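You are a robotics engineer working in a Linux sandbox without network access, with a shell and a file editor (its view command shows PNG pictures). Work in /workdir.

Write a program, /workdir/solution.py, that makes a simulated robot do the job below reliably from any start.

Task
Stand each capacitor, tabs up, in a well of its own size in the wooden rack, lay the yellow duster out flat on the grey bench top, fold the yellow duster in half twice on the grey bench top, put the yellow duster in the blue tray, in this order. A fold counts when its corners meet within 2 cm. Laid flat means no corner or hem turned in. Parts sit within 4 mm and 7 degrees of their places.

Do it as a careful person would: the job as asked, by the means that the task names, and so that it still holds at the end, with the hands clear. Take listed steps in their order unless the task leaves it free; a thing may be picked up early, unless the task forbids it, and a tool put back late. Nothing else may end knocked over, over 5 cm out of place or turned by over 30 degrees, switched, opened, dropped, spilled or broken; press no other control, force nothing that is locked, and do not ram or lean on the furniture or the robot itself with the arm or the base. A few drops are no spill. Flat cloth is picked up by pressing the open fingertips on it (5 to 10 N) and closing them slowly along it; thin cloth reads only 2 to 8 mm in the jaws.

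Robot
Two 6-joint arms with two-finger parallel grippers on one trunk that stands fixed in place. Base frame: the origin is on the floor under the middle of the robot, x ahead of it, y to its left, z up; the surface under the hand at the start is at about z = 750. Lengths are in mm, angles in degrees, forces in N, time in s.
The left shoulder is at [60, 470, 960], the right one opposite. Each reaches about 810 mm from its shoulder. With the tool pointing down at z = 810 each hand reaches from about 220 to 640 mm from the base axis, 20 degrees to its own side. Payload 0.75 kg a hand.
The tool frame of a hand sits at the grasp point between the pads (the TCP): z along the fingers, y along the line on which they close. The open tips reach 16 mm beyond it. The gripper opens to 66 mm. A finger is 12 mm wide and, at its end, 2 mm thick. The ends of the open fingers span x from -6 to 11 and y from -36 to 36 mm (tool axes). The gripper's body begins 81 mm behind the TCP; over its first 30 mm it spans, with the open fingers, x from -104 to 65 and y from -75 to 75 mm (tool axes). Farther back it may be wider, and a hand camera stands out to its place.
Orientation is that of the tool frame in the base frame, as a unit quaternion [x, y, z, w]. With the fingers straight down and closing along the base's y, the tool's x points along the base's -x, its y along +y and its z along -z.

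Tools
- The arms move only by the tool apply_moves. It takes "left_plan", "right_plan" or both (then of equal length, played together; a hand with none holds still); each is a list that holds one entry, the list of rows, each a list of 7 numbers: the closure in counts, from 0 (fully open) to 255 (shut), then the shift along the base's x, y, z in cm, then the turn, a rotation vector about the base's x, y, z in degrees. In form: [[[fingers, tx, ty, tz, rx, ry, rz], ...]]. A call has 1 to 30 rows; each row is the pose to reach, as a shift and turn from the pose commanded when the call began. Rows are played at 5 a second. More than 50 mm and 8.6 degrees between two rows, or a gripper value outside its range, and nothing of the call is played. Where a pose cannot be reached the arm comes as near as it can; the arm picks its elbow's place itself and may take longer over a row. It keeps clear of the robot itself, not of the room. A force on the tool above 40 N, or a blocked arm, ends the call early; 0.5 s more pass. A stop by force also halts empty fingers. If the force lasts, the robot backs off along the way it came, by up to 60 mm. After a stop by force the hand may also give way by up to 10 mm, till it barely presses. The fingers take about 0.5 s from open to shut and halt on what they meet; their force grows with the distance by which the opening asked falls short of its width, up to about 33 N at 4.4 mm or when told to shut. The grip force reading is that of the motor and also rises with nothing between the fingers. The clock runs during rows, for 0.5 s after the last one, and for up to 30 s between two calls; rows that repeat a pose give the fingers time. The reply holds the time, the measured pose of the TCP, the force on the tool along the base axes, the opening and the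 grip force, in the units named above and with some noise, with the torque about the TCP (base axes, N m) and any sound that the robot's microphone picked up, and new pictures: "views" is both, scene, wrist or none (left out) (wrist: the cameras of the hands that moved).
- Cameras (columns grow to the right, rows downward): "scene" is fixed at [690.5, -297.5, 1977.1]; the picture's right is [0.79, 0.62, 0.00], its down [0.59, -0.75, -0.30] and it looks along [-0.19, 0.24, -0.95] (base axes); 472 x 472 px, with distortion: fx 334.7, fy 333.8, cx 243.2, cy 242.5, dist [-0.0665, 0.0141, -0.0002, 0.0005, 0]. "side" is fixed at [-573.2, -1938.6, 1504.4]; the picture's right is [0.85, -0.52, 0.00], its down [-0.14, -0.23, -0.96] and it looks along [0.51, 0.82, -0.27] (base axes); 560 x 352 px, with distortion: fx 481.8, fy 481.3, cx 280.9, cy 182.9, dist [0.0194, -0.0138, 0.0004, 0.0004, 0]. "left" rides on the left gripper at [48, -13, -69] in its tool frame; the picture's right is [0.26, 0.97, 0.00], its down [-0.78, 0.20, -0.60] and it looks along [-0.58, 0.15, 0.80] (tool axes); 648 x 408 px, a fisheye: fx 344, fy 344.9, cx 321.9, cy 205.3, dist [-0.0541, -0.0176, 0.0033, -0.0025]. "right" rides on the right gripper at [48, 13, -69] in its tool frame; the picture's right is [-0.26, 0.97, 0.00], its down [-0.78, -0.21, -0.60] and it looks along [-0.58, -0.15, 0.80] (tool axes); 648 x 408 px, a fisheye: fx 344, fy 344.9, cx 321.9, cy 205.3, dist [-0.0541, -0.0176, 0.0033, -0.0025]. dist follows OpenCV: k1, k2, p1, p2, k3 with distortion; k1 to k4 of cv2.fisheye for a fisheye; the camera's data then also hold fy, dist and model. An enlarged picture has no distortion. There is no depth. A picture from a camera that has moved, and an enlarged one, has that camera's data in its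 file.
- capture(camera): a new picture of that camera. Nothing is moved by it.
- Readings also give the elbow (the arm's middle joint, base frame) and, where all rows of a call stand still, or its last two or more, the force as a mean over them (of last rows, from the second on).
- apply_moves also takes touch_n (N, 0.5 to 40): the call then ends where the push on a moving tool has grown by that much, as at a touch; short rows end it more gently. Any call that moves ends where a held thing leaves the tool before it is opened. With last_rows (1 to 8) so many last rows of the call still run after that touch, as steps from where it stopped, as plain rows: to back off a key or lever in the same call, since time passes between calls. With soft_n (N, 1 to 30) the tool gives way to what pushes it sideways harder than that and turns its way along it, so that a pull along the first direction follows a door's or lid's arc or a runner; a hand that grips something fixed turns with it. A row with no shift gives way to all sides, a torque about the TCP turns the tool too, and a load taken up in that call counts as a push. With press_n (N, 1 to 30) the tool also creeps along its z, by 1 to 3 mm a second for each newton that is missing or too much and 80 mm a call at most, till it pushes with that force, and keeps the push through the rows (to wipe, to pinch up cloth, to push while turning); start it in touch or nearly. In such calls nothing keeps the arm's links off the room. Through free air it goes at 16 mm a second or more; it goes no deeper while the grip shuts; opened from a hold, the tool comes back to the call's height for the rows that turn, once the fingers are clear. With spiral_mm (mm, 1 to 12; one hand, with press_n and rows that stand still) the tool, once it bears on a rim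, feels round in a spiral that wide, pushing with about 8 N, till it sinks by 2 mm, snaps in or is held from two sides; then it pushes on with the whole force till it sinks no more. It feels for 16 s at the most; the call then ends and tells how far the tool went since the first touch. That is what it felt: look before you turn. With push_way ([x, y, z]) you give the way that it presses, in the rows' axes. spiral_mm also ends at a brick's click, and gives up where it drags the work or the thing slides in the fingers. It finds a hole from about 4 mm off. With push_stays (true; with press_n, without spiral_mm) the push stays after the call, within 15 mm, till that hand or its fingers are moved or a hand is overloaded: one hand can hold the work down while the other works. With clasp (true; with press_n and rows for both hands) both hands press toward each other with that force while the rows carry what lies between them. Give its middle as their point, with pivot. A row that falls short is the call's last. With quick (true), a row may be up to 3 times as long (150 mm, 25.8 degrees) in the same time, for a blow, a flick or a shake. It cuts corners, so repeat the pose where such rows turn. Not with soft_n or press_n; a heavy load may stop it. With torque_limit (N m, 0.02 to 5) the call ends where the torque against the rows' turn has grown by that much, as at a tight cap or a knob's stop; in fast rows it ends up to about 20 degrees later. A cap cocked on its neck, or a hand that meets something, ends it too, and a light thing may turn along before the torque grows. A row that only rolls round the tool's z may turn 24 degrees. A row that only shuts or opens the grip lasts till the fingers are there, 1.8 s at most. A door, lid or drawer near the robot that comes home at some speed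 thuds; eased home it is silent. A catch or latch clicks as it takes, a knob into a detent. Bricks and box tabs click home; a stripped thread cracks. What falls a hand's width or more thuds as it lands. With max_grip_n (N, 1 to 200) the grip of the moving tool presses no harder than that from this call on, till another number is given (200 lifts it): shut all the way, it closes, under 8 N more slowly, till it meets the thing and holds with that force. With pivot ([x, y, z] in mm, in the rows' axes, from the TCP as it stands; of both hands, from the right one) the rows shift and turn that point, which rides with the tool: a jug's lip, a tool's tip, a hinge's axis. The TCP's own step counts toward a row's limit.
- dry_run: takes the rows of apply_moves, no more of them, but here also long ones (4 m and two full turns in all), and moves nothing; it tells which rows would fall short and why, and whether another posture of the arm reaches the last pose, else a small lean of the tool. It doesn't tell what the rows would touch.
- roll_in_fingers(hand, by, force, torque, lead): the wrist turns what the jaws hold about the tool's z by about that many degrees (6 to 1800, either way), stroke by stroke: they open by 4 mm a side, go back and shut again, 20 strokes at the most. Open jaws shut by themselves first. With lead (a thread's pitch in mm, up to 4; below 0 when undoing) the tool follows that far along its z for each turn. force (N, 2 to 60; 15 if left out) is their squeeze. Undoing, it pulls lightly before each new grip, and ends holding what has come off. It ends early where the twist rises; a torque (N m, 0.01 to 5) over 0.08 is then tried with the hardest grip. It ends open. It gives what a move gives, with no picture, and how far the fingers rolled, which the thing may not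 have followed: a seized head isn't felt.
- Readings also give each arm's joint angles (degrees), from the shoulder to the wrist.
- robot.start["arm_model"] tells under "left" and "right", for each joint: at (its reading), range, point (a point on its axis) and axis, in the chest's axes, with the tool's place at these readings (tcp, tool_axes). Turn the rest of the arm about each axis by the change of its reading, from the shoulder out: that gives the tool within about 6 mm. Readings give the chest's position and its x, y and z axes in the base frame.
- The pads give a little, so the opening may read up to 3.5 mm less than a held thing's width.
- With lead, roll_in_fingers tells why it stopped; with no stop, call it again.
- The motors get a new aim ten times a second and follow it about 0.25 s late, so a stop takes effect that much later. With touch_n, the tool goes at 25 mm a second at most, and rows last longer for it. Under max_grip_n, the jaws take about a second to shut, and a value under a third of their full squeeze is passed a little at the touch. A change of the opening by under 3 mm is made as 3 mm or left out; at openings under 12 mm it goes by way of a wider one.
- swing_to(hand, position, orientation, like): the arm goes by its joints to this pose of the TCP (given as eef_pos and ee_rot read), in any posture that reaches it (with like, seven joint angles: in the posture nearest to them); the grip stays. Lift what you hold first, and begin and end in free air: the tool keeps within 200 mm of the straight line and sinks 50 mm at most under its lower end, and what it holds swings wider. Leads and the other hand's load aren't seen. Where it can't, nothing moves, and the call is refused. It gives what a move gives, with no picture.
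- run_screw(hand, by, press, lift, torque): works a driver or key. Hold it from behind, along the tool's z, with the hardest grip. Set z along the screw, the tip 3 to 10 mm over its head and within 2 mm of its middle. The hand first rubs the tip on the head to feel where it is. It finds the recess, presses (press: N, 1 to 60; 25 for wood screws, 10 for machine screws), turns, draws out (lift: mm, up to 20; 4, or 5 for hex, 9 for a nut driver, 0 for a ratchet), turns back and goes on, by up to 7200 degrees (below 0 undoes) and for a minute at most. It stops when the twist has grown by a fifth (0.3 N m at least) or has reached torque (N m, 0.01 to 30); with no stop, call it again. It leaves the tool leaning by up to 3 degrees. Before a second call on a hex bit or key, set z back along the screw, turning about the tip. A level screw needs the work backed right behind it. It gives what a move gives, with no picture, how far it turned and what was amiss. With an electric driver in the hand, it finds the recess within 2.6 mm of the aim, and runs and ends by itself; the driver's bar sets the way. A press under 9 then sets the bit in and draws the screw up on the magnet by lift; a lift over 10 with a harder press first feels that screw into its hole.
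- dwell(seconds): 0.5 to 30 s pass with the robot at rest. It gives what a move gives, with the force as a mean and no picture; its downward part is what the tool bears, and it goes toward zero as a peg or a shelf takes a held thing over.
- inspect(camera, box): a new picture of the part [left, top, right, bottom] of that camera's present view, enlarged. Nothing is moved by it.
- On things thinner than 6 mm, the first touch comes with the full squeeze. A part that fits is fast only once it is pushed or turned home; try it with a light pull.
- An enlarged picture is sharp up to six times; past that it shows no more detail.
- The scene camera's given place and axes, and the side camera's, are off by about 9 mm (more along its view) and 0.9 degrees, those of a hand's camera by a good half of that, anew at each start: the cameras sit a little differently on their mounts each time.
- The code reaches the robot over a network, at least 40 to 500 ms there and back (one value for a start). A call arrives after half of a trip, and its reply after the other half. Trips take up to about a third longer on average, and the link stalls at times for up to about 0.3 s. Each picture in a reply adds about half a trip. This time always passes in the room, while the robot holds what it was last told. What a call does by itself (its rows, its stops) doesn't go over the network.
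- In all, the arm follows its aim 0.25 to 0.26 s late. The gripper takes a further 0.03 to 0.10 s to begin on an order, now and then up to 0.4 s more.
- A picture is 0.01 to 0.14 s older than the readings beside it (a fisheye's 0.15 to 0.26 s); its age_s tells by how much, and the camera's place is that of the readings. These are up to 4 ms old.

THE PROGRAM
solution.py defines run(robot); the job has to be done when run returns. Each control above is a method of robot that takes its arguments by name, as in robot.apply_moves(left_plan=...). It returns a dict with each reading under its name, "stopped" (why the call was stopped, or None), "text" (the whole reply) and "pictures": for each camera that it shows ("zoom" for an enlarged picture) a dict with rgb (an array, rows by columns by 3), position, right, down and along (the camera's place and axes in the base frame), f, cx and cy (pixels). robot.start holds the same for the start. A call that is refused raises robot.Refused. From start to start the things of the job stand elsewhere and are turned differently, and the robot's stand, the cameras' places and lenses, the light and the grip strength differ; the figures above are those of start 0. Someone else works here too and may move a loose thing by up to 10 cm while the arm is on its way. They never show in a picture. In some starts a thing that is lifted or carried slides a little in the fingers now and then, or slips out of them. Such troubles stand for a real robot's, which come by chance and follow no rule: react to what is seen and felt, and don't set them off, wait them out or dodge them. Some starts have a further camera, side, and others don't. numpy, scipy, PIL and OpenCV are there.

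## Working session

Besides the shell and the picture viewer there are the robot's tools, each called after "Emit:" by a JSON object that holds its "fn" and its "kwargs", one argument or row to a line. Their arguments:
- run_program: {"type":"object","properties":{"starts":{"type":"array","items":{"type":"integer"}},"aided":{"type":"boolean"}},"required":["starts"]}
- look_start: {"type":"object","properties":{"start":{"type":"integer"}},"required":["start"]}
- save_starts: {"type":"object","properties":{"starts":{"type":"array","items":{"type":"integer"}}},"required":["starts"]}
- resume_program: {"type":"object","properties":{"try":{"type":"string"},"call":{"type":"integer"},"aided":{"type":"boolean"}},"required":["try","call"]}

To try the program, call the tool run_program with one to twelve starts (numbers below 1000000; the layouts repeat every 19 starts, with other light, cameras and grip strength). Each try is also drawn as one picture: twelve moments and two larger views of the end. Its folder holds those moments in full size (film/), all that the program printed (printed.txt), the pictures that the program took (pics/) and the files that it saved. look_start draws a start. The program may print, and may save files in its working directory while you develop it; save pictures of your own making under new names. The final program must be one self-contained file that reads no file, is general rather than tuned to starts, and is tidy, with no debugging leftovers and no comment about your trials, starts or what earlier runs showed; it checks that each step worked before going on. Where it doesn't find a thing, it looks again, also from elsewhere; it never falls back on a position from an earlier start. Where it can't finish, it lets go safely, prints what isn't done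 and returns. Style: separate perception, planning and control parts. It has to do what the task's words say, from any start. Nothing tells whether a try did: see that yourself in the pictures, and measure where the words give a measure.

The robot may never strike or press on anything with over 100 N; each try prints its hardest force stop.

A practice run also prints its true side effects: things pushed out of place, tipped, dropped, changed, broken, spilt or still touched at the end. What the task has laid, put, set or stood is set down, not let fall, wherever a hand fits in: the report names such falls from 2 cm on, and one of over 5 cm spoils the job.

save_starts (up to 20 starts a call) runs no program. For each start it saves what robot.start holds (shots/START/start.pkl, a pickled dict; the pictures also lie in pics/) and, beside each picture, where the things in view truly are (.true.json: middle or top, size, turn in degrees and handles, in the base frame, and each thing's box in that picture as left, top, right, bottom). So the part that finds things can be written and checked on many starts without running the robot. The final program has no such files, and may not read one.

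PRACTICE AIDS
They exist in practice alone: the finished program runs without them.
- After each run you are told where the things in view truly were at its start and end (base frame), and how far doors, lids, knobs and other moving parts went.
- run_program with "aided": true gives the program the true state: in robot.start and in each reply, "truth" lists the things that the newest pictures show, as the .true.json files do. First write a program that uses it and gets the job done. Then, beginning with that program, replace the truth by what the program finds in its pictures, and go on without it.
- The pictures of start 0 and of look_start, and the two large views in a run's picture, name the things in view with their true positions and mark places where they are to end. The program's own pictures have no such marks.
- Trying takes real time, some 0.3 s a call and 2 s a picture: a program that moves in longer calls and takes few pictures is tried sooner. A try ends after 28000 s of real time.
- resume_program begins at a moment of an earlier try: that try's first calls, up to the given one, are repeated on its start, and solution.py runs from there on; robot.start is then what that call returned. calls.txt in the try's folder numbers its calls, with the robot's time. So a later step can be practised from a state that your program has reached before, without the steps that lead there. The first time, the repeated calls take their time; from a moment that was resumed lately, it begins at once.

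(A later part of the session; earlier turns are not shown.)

View /workdir/v/a.png

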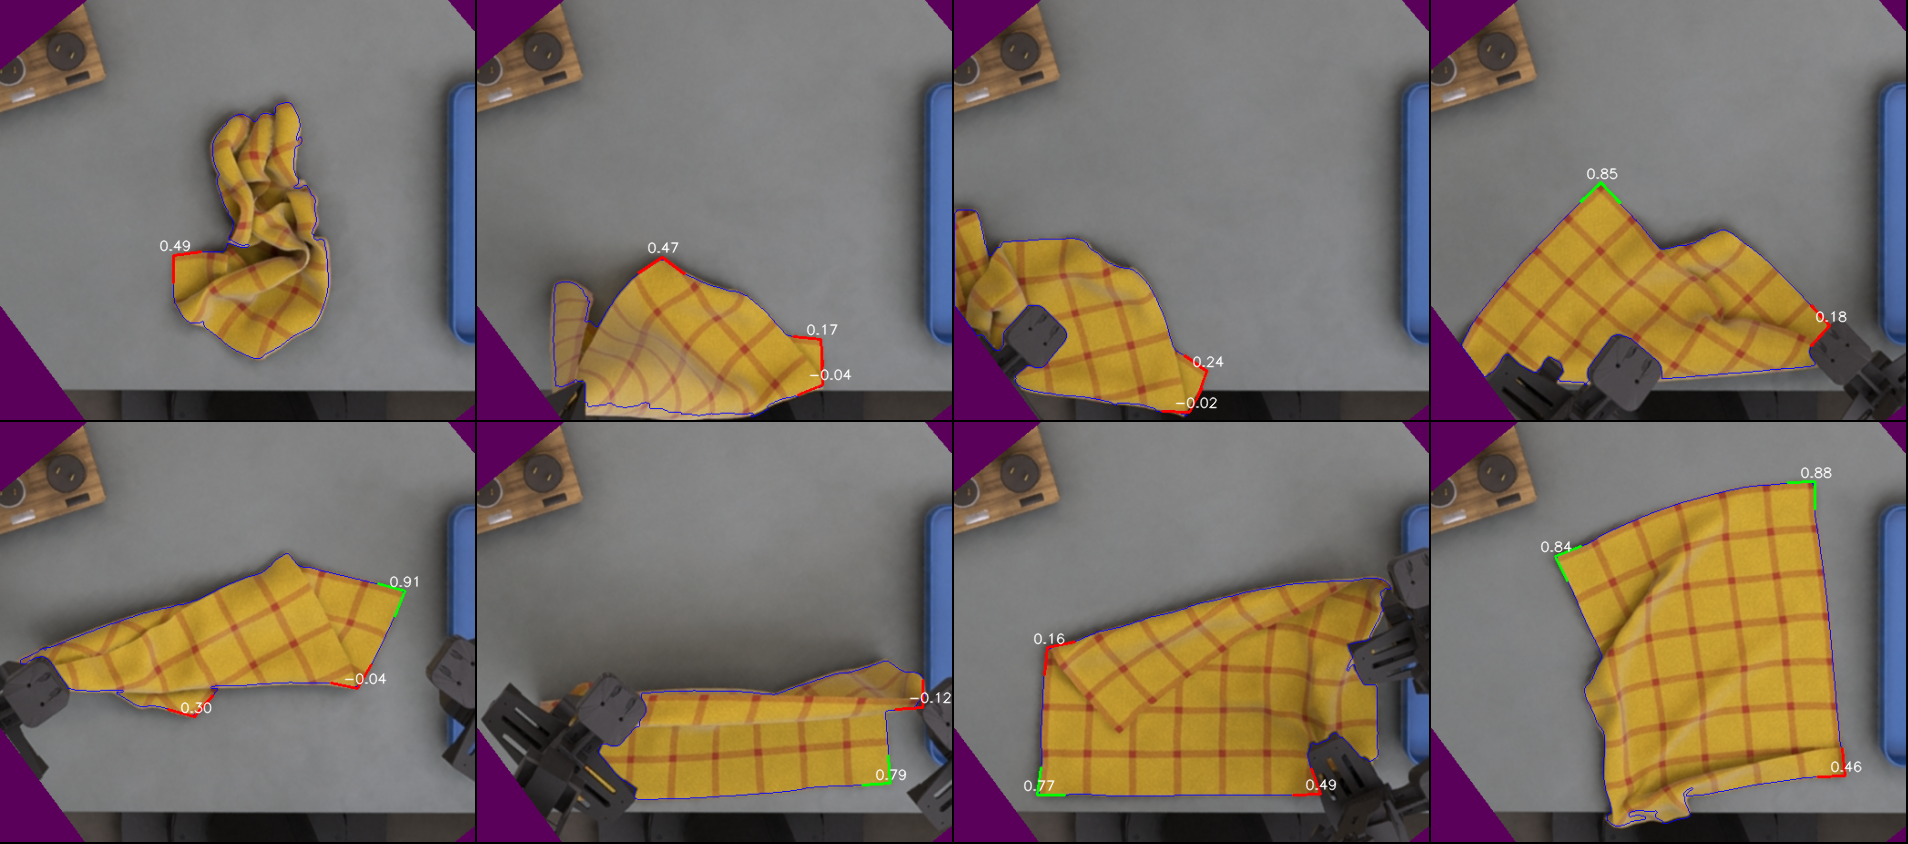

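```bash
cd /workdir && ls && wc -l src/*.py && cat src/a_head.py src/b_geometry.py
```

```text
an1.py
an10.py
an11.py
an12.py
an13.py
an14.py
an15.py
an16.py
an17.py
an18.py
an19.py
an2.py
an20.py
an21.py
an22.py
an23.py
an24.py
an25.py
an26.py
an27.py
an28.py
an29.py
an3.py
an4.py
an5.py
an6.py
an7.py
an8.py
an9.py
build.py
cal.pkl
cal_0.pkl
cal_12.pkl
dev_c1.py
dev_caps.py
dev_common.py
dev_ctl.py
dev_d1.py
dev_k0.py
dev_k1.py
dev_k2.py
dev_k3.py
dev_k4.py
dev_p1.py
dev_survey.py
geo.py
lib.py
mont.py
off.py
pics
runs
sheet.py
shots
solution.py
src
start0
v
   55 src/a_head.py
  284 src/b_geometry.py
  303 src/c_perception.py
  171 src/d_capacitors.py
  112 src/e_duster.py
   92 src/f_calibration.py
  255 src/g_planning.py
  237 src/h_control.py
  104 src/j_survey.py
  185 src/k_racking.py
 1798 total
"""Rack the capacitors, lay the duster out flat, fold it twice and put it in the tray.

Parts of this file: geometry, perception, calibration, planning, control, and the job itself.
Lengths are in mm. Angles are in radians unless a name or a comment says degrees. Poses are 4 x 4 matrices.
"""
import copy
import itertools
from dataclasses import dataclass, field

import cv2
import numpy as np
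from scipy.ndimage import map_coordinates
from scipy.optimize import least_squares
from scipy.spatial.transform import Rotation

BENCH_Z = 750.0
BENCH_SIZE = np.array([680.0, 1040.0])
WALL_GAP = 15.0                              # between the bench's left edge and the wall
RACK_SIZE = np.array([230.0, 130.0, 28.0])
RACK_TOP_Z = BENCH_Z + RACK_SIZE[2]
LABEL_SIZE, LABEL_Y = (26.0, 9.0), -55.6     # the coloured mark before each pair of wells
WELL_DEPTH = 20.0
WELL_PLAY = 0.3                              # a well's radius less that of its capacitor
TRAY_SIZE = np.array([280.0, 230.0, 30.0])
TRAY_FLOOR_Z = BENCH_Z + 4.0
CARD_SIZE = np.array([193.0, 420.0, 265.0])  # the instruction card, which stands like a tent
CARD_RIDGE = 135.0                           # behind its front foot
DUSTER_SIZE = np.array([380.0, 280.0])
CHECK, STRIPE = 47.0, 8.0                    # the duster's pattern: each check has a stripe along two of its sides
CLOTH_Z = BENCH_Z + 1.5
TAB_HEIGHT = 9.0
TIP_REACH = 16.0                             # of the fingertips beyond the TCP
FULL_OPENING = 66.0
PAD = np.array([2.0, 0.0, 8.0])              # where the fingers bear on a rigid thing, in the tool frame
UP = np.array([0.0, 0.0, 1.0])


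@dataclass(frozen=True)
class Kind:
    """A size of capacitor, and the place of its two wells along the rack."""
    name: str
    radius: float
    height: float
    lid: float                               # radius of the dark disc that bears the tabs
    well_x: float


KINDS = (Kind('blue', 12.5, 55.0, 10.2, -87.5), Kind('white', 15.0, 62.0, 12.7, -33.5),
         Kind('silver', 17.5, 70.0, 15.2, 24.5), Kind('black', 20.0, 76.7, 20.0, 86.5))
WELLS = tuple((kind, np.array([kind.well_x, y, 0.0])) for kind in KINDS for y in (35.5, -22.5))


class Trouble(Exception):
    """A step could not be done."""


# ======================================================================================================
# Geometry
# ======================================================================================================

def unit(vector):
    vector = np.asarray(vector, float)
    return vector / (np.linalg.norm(vector, axis=-1, keepdims=True) + 1e-12)


def turn(rotation_vector):
    return cv2.Rodrigues(np.asarray(rotation_vector, float))[0]


def turn_vector(matrix):
    return Rotation.from_matrix(matrix).as_rotvec()


def nearest_turn(matrix):
    u, _, vt = np.linalg.svd(np.asarray(matrix, float))
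    return u @ vt


def make_pose(position=(0, 0, 0), axes=np.eye(3)):
    pose = np.eye(4)
    pose[:3, :3], pose[:3, 3] = axes, position
    return pose


def small_pose(change):
    """The pose of a shift (mm) and a rotation vector (degrees)."""
    return make_pose(change[:3], turn(np.radians(change[3:6])))


def pose_change(pose):
    return np.r_[pose[:3, 3], np.degrees(turn_vector(pose[:3, :3]))]


def level_pose(x, y, z, yaw):
    return make_pose((x, y, z), turn((0, 0, yaw)))


def yaw_of(pose):
    return np.arctan2(pose[1, 0], pose[0, 0])


def inverse(pose):
    return make_pose(-pose[:3, :3].T @ pose[:3, 3], pose[:3, :3].T)


def carry(pose, points):
    return np.asarray(points, float) @ pose[:3, :3].T + pose[:3, 3]


def shifted(pose, shift):
    return make_pose(pose[:3, 3] + shift, pose[:3, :3])


def lifted(pose, height):
    return shifted(pose, height * UP)


def blend(first, second, share):
    swing = turn_vector(second[:3, :3] @ first[:3, :3].T)
    return make_pose(first[:3, 3] + share * (second[:3, 3] - first[:3, 3]), turn(share * swing) @ first[:3, :3])


def tool_axes(yaw=0.0, lean=0.0, roll=0.0):
    """Fingers down with the camera facing `yaw`, the tips swung forward by `lean` and to the left by `roll` (degrees)."""
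    yaw, lean, roll = np.radians([yaw, lean, roll])
    return turn((0, 0, yaw)) @ turn((0, -lean, 0)) @ turn((roll, 0, 0)) @ np.diag([-1.0, 1.0, -1.0])


def heading(angle):
    return np.stack([np.cos(angle), np.sin(angle), np.zeros_like(angle)], -1)


def bearing(vector):
    return np.arctan2(vector[1], vector[0])


def wrapped(angle, period=2 * np.pi):
    return (angle + period / 2) % period - period / 2


def at_height(points, z):
    points = np.asarray(points, float)
    return np.concatenate([points[..., :2], np.broadcast_to(z, points.shape[:-1])[..., None]], -1)


def flat_distance(first, second):
    return np.linalg.norm(np.asarray(first)[..., :2] - np.asarray(second)[..., :2], axis=-1)


def box_corners(size):
    """The four corners of a rectangle about the origin, anticlockwise."""
    return np.array([[1, 1, 0], [-1, 1, 0], [-1, -1, 0], [1, -1, 0]]) * np.r_[size[:2], 0] / 2


def outside(gaps):
    """Signed distance from a solid, given the distances past each of its perpendicular faces."""
    return np.linalg.norm(np.maximum(gaps, 0), axis=-1) + np.minimum(gaps.max(-1), 0)


class View:
    """A picture and the camera that took it; `pose` has the picture's right, down and along as its axes."""

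    def __init__(self, picture):
        self.rgb = np.asarray(picture['rgb'], np.float32)
        axes = nearest_turn(np.array([picture['right'], picture['down'], picture['along']]).T)
        self.pose = make_pose(picture['position'], axes)
        self.focal = np.array([picture['f'], picture.get('fy', picture['f'])])
        self.centre = np.array([picture['cx'], picture['cy']])
        self.model = picture.get('model')
        self.dist = np.asarray(picture.get('dist', ()), float)
        self.size = np.array(self.rgb.shape[1::-1])

    @property
    def position(self):
        return self.pose[:3, 3]

    def placed(self, pose):
        view = copy.copy(self)
        view.pose = pose
        return view

    def _distort(self, local):
        k = self.dist
        if self.model == 'fisheye':
            radius = np.hypot(local[..., 0], local[..., 1]) + 1e-9
            angle = np.arctan2(radius, local[..., 2])
            a2 = np.minimum(angle, 1.25) ** 2
            return local[..., :2] * (angle * (1 + a2 * (k[0] + a2 * (k[1] + a2 * (k[2] + a2 * k[3])))) / radius)[..., None]
        flat = local[..., :2] / np.maximum(local[..., 2:], 1e-3)
        if self.model is None:
            return flat
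        x, y = flat[..., 0], flat[..., 1]
        r2 = np.minimum(x * x + y * y, 2.0)
        gain = 1 + r2 * (k[0] + r2 * (k[1] + r2 * k[4]))
        return np.stack([x * gain + 2 * k[2] * x * y + k[3] * (r2 + 2 * x * x),
                         y * gain + k[2] * (r2 + 2 * y * y) + 2 * k[3] * x * y], -1)

    def project(self, points):
        local = (np.asarray(points, float) - self.position) @ self.pose[:3, :3]
        return self._distort(local) * self.focal + self.centre

    def rays(self, pixels):
        wanted = (np.asarray(pixels, float) - self.centre) / self.focal
        guess = wanted.copy()
        for _ in range(12):
            if self.model == 'fisheye':
                angle = np.linalg.norm(guess, axis=-1, keepdims=True) + 1e-9
                local = np.concatenate([guess / angle * np.sin(angle), np.cos(angle)], -1)
            else:
                local = at_height(guess, 1.0)
            guess = guess + wanted - self._distort(local)
        return unit(local) @ self.pose[:3, :3].T

    def on_level(self, pixels, z):
        rays = self.rays(pixels)
        return self.position + rays * ((z - self.position[2]) / np.minimum(rays[..., 2], -1e-3))[..., None]

    def shows(self, points, margin=2):
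        pixels = self.project(points)
        return np.all((pixels >= margin) & (pixels <= self.size - 1 - margin), -1)

    def sample(self, points, image=None):
        """The image's values at a two-dimensional array of points; zero outside of the picture."""
        pixels = np.clip(self.project(points), -9, 9999).astype(np.float32)
        image = self.rgb if image is None else np.asarray(image, np.float32)
        return cv2.remap(image, pixels[..., 0], pixels[..., 1], cv2.INTER_LINEAR)

    def covered_by(self, points):
        """Mask of the picture's part within the outline of these points."""
        mask = np.zeros(self.rgb.shape[:2], np.uint8)
        pixels = np.clip(self.project(points), -5000, 5000).reshape(-1, 2)
        cv2.fillConvexPoly(mask, cv2.convexHull(np.round(pixels).astype(np.int32)), 1)
        return mask > 0

    def box_round(self, points, least=40):
        """A square part of the picture that holds these points, as far as it can."""
        pixels = np.clip(self.project(points).reshape(-1, 2), 0, self.size)
        half = np.clip(np.ptp(pixels, axis=0).max() / 2, least, self.size.min() / 2 - 1)
        middle = np.clip((pixels.min(0) + pixels.max(0)) / 2, half, self.size - half)
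        return [int(value) for value in np.r_[middle - half, middle + half]]


class Grid:
    """A level raster of points; columns run along its own x and rows along its own y."""

    def __init__(self, pose, size, step):
        self.pose, self.step = pose, step
        self.half = np.round(np.asarray(size[:2], float) / 2 / step)
        x, y = np.meshgrid(*(np.arange(-half, half + 1) * step for half in self.half))
        self.local = np.stack([x, y, np.zeros_like(x)], -1)
        self.points = carry(pose, self.local)

    def point(self, cells):
        return carry(self.pose, at_height((np.asarray(cells, float) - self.half) * self.step, 0.0))

    def cell(self, points):
        return carry(inverse(self.pose), points)[..., :2] / self.step + self.half


class Chain:
    """The six moving joints of an arm, as the robot describes them."""
    JOINTS = [0, 1, 3, 4, 5, 6]

    def __init__(self, model, chest):
        self.zero = np.radians(np.array(model['at'])[self.JOINTS])
        self.limits = np.radians(np.array(model['range'])[self.JOINTS])
        self.points = np.array(model['point'])[self.JOINTS] + chest
        self.axes = unit(np.array(model['axis'])[self.JOINTS])
        self.tool = make_pose(np.array(model['tcp']) + chest, nearest_turn(np.array(model['tool_axes']).T))
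        self.shoulder = self.points[1]

    def forward(self, joints):
        """The tool's pose, the Jacobian and a point on each joint's axis."""
        pose, axes, points = np.eye(4), np.empty((6, 3)), np.empty((6, 3))
        for i in range(6):
            axes[i], points[i] = pose[:3, :3] @ self.axes[i], carry(pose, self.points[i])
            swing = turn(self.axes[i] * (joints[i] - self.zero[i]))
            pose = pose @ make_pose(self.points[i] - swing @ self.points[i], swing)
        pose = pose @ self.tool
        return pose, np.vstack([np.cross(axes, pose[:3, 3] - points).T, axes.T]), points

    def pose(self, joints):
        return self.forward(joints)[0]

    def weight_torques(self, joints):
        """Roughly what each joint bears of the arm's own weight (N m)."""
        _, jacobian, points = self.forward(joints)
        links = ((1, 1.3, (points[1] + points[2]) / 2), (2, 1.2, (points[2] + points[4]) / 2),
                 (3, 0.6, points[4]), (4, 1.0, points[5]))
        torques = np.zeros(6)
        for last, mass, middle in links:
            moments = np.cross((middle - points[:last + 1]) / 1000, -9.81 * mass * UP)
            torques[:last + 1] += np.sum(moments * jacobian[3:, :last + 1].T, 1)
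        return torques

    def backward(self, pose, seed):
        """The joints near `seed` that give this pose, or None."""
        joints = np.array(seed, float)
        for _ in range(40):
            reached, jacobian, _ = self.forward(joints)
            miss = np.r_[pose[:3, 3] - reached[:3, 3], 200 * turn_vector(pose[:3, :3] @ reached[:3, :3].T)]
            if np.abs(miss).max() < 0.02:
                return joints
            jacobian[3:] *= 200
            step = np.linalg.solve(jacobian.T @ jacobian + 4 * np.eye(6), jacobian.T @ miss)
            joints += step * min(1.0, 0.4 / np.abs(step).max())
        return None

    def direct(self, pose):
        """The joints for this pose with the elbow up and the wrist bent down, or None; limits aren't checked."""
        wrist = carry(pose @ inverse(self.tool), self.points[4])
        upper, fore = self.points[2] - self.shoulder, self.points[4] - self.points[2]
        lengths = np.linalg.norm(upper), np.linalg.norm(fore), np.linalg.norm(wrist - self.shoulder)
        if not 60 < lengths[2] < lengths[0] + lengths[1] - 1:
            return None

        def slopes(a, b, reach):
            rise = np.arcsin(reach[2] / np.linalg.norm(reach))
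            c = np.linalg.norm(reach)
            return rise + np.arccos((a * a + c * c - b * b) / (2 * a * c)), np.arccos((a * a + b * b - c * c) / (2 * a * b))

        was, now = self.points[4] - self.shoulder, wrist - self.shoulder
        (raised_was, bend_was), (raised, bend) = slopes(*lengths[:2], was), slopes(*lengths[:2], now)
        joints = self.zero.copy()
        joints[:3] += [wrapped(bearing(now) - bearing(was)) * self.axes[0, 2], raised_was - raised, bend_was - bend]
        joints[3:] = 0.0
        straight, jacobian, _ = self.forward(joints)
        roll, pitch, spin = jacobian[3:, 3:].T
        frame = np.array([roll, pitch, np.cross(roll, pitch)]).T
        wanted = nearest_turn(frame.T @ pose[:3, :3] @ straight[:3, :3].T @ frame)
        bent = np.arccos(np.clip(wanted[0, 0], -1, 1))
        joints[3:] = (np.arctan2(wanted[1, 0], -wanted[2, 0]), bent,
                      np.arctan2(wanted[0, 1], wanted[0, 2]) * np.sign(roll @ spin))
        return self.backward(pose, joints)

    def margin(self, joints):
        """How far the nearest joint is from its limit."""
        return min(np.min(joints - self.limits[:, 0]), np.min(self.limits[:, 1] - joints))
```

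```bash
cd /workdir && cat src/h_control.py
```

```text
# ======================================================================================================
# Control
# ======================================================================================================

ROW_TIME, MOST_ROWS = 0.2, 30
ROW_SHIFT, ROW_TURN = 48.0, np.radians(8.3)


class Friction:
    """Learns how far from its aim each joint comes to rest: it sags under its load and drags against its motion."""

    def __init__(self):
        # For each joint, in degrees: offset, sag per N m, drag, drag per N m.
        self.terms = np.array([[0, 0, 0.12, 0], [0, 0.11, 0.2, 0.075], [0, 0.05, 0.15, 0.06]] + [[0, 0, 0.25, 0]] * 3)
        self.spread = np.tile(np.diag(np.array([0.15, 0.04, 0.1, 0.02]) ** 2), (6, 1, 1))

    @staticmethod
    def _factors(torques, ways):
        return np.stack([np.ones(6), torques, -ways, -ways * np.abs(torques)], 1)

    def lag(self, torques, ways):
        return np.radians(np.sum(self._factors(torques, ways) * self.terms, 1))

    def learn(self, torques, ways, lag, travel):
        """Takes in the lag of those joints that came to rest after moving."""
        misses = np.degrees(lag - self.lag(torques, ways))
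        for i, factors in enumerate(self._factors(torques, ways)):
            if abs(ways[i]) > 0.9 and abs(misses[i]) < 1.5:
                self.spread[i] += np.diag([1.0, 0, 0.3, 0]) * (0.02 + 0.002 * min(np.degrees(travel), 30)) ** 2
                gain = self.spread[i] @ factors / (factors @ self.spread[i] @ factors + 0.06 ** 2)
                self.terms[i] += gain * misses[i]
                self.spread[i] -= np.outer(gain, factors @ self.spread[i])

    def expect_new_load(self):
        self.spread[:, 0, 0] += np.array([0, 0.3, 0.2, 0.1, 0.2, 0]) ** 2


class Arm:
    """What is known of one arm: its readings, the pose that it was last told, and its grip."""

    def __init__(self, side, start):
        self.side = side
        self.model, self.friction = ArmModel(side, start), Friction()
        self.frame = View(start['pictures'][side])
        self.bench_colour = bench_colour(self.frame)
        self.command = None
        self.closure = 0.0
        self.read(start)

    def read(self, reply):
        joints = np.radians(np.array(reply[self.side + '_joint angles'])[Chain.JOINTS])
        pose, jacobian, _ = self.model.chain.forward(joints)
        miss, shifts = reply[self.side + '_eef_pos'] - pose[:3, 3], jacobian[:3]
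        self.joints = joints + shifts.T @ np.linalg.solve(shifts @ shifts.T + 150 ** 2 * np.eye(3), miss)
        self.opening = reply[self.side + '_gripper_width']
        self.grip_force = reply[self.side + '_gripper_force']

    @property
    def pose(self):
        return self.model.tool(self.joints)

    @property
    def position(self):
        return self.pose[:3, 3]

    def joints_along(self, poses):
        track, joints = [], self.joints
        for pose in poses:
            joints = self.model.joints_for(pose, joints)
            if joints is None or self.model.chain.margin(joints) < np.radians(1):
                raise Trouble(f'the {self.side} arm does not reach {np.round(pose[:3, 3])}')
            track.append(joints)
        return np.array(track)

    def aims_along(self, track):
        """Joint aims that make up for sag and drag, and the way in which each joint moves last."""
        aims, ways, former = [], np.zeros(6), self.joints
        for joints in track:
            step = joints - former
            ways = np.where(np.abs(step) > np.radians(0.015), np.sign(step), ways)
            former = np.where(np.abs(step) > np.radians(0.015), joints, former)
            aims.append(joints - self.friction.lag(self.model.chain.weight_torques(joints), ways))
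        return aims, ways

    def resting_aim(self, joints):
        """The aim under which the joints stay where they are without creeping."""
        return joints - self.friction.lag(self.model.chain.weight_torques(joints), np.zeros(6))

    def row(self, command, closure):
        swing = turn_vector(command[:3, :3] @ self.command[:3, :3].T)
        return [float(value) for value in np.r_[closure, (command[:3, 3] - self.command[:3, 3]) / 10, np.degrees(swing)]]


def closure_for(opening):
    return float(np.clip(255 * (1 - opening / FULL_OPENING), 0, 255))


def separation(first, second):
    """Distance and angle between two poses."""
    return np.linalg.norm(first[:3, 3] - second[:3, 3]), np.linalg.norm(turn_vector(first[:3, :3] @ second[:3, :3].T))


def timed_rows(routes, speed, spin):
    """The poses, row by row, along routes of equally many poses, played together with a gentle start and end."""
    legs = np.array([[separation(a, b) for a, b in zip(route, route[1:])] for route in routes]).max(0)
    ends = np.r_[0, np.cumsum(np.maximum(legs[:, 0] / speed, np.degrees(legs[:, 1]) / spin) + 1e-6)]
    count = int(np.ceil(ends[-1] / ROW_TIME + (0.9 if ends[-1] > 0.05 else 0)))
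    paces = np.minimum(1.0, np.minimum(np.arange(1, count + 1), np.arange(count, 0, -1)) / 2)
    marks = np.interp(np.cumsum(paces) / paces.sum() * ends[-1], ends, np.arange(len(ends)))
    spots = [(min(int(mark), len(legs) - 1), mark - min(int(mark), len(legs) - 1)) for mark in marks]
    return [[blend(route[leg], route[leg + 1], share) for leg, share in spots] for route in routes]


def within_row_limits(starts, commands):
    """The rows of commands for several arms, with more put in wherever a step would be too long."""
    rows, former = [], starts
    for row in zip(*commands):
        steps = np.array([separation(a, b) for a, b in zip(former, row)]) / (ROW_SHIFT, ROW_TURN)
        parts = int(steps.max()) + 1
        rows += [[blend(a, b, (i + 1) / parts) for a, b in zip(former, row)] for i in range(parts)]
        former = row
    return rows


class Rig:
    """The robot's two arms and its cameras. Poses are true ones, as far as the arms' models know."""

    def __init__(self, robot):
        self.robot = robot
        self.left, self.right = self.arms = tuple(Arm(side, robot.start) for side in ('left', 'right'))
        scene = View(robot.start['pictures']['scene'])
        self.scene_pose, self.scene_given, self.scene_colour = scene.pose, scene.pose, bench_colour(scene)
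        self.scene_frame = scene

    def _call(self, control, **arguments):
        reply = getattr(self.robot, control)(**arguments)
        if 'left_joint angles' in reply:
            for arm in self.arms:
                arm.read(reply)
        return reply

    def _swing(self, arm, joints):
        command = arm.model.chain.pose(arm.resting_aim(joints))
        reply = self._call('swing_to', hand=arm.side, position=command[:3, 3].tolist(),
                           orientation=Rotation.from_matrix(command[:3, :3]).as_quat().tolist(),
                           like=np.insert(np.degrees(joints), 2, 0.0).tolist())
        arm.command = None if reply['stopped'] else command

    def know_command(self, arm):
        """Rows count from the pose last told, which a stop or a press changes; a swing on the spot sets it anew."""
        for _ in range(3):
            if arm.command is None:
                self._swing(arm, arm.joints)
        if arm.command is None:
            raise Trouble(f'the {arm.side} arm is held up')

    def _play(self, arms, rows, closures=None, **options):
        """Plays rows of commands; gives the last reply."""
        calls = -(-len(rows) // MOST_ROWS)
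        for part in np.array_split(np.arange(len(rows)), calls):
            plans = {arm.side + '_plan': [[arm.row(rows[k][i], arm.closure if closures is None else closures[k][i])
                                           for k in part]] for i, arm in enumerate(arms)}
            reply = self._call('apply_moves', **plans, **options)
            for i, arm in enumerate(arms):
                arm.command = None if reply['stopped'] else rows[part[-1]][i]
            if reply['stopped']:
                break
        return reply

    def move(self, routes, speed=160.0, spin=36.0, free=True):
        """Takes each arm through its list of poses; with `free` nothing is to hold the hands back."""
        arms = list(routes)
        for arm in arms:
            self.know_command(arm)
        timed = timed_rows([[arm.pose] + list(routes[arm]) for arm in arms], speed, spin)
        tracks = [arm.joints_along(poses) for arm, poses in zip(arms, timed)]
        plans = [arm.aims_along(track) for arm, track in zip(arms, tracks)]
        commands = [[arm.model.chain.pose(aim) for aim in aims + [aims[-1], arm.resting_aim(track[-1])]]
                    for arm, track, (aims, _) in zip(arms, tracks, plans)]
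        before = [arm.joints for arm in arms]
        reply = self._play(arms, within_row_limits([arm.command for arm in arms], commands))
        if reply['stopped']:
            raise Trouble(reply['stopped'])
        for arm, track, (aims, ways), was in zip(arms, tracks, plans, before):
            if free:
                moved = np.abs(arm.joints - was) > np.radians(0.08)
                arm.friction.learn(arm.model.chain.weight_torques(arm.joints), ways * moved,
                                   arm.joints - aims[-1], np.abs(track[-1] - was).max())

    def go(self, arm, *poses, **manner):
        self.move({arm: poses}, **manner)

    def settle(self, arm, pose, tolerance=0.5, tries=4):
        """Corrects the hand's pose till it is within `tolerance` mm."""
        for _ in range(tries):
            distance, angle = separation(arm.pose, pose)
            if distance + 60 * angle < tolerance:
                return
            self.go(arm, pose, speed=60)

    def grip(self, openings, rows=1, **options):
        """Sets the openings of the hands, which stand still, over so many rows."""
        arms = list(openings)
        for arm in arms:
            self.know_command(arm)
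        closures = np.linspace([arm.closure for arm in arms], [closure_for(openings[arm]) for arm in arms], rows + 1)[1:]
        for arm, closure in zip(arms, closures[-1]):
            arm.closure = closure
        self._play(arms, [[arm.command for arm in arms]] * rows, closures, **options)

    def look(self, arm, points=None):
        """A picture from a hand's camera, enlarged round `points` if they are given."""
        if points is None:
            view = View(self._call('capture', camera=arm.side)['pictures'][arm.side])
            arm.bench_colour = bench_colour(view, arm.bench_colour)
            arm.joints = arm.model.joints_behind(view, arm.joints)
            pose = arm.pose @ arm.model.seat
        else:
            box = arm.frame.placed(arm.pose @ arm.model.seat).box_round(points)
            view = View(self._call('inspect', camera=arm.side, box=box)['pictures']['zoom'])
            arm.bench_colour = bench_colour(view, arm.bench_colour)
            pose = arm.pose @ arm.model.seat @ inverse(arm.model.chain.pose(arm.joints) @ arm.model.mount) @ view.pose
        view.rgb *= GREY / arm.bench_colour
        return view.placed(pose)

    def overview(self, points=None):
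        """A picture from the scene camera, enlarged round `points` if they are given."""
        if points is None:
            view = View(self._call('capture', camera='scene')['pictures']['scene'])
        else:
            box = self.scene_frame.placed(self.scene_pose).box_round(points)
            view = View(self._call('inspect', camera='scene', box=box)['pictures']['zoom'])
        self.scene_colour = bench_colour(view, self.scene_colour)
        view.rgb *= GREY / self.scene_colour
        return view.placed(self.scene_pose @ inverse(self.scene_given) @ view.pose)
```

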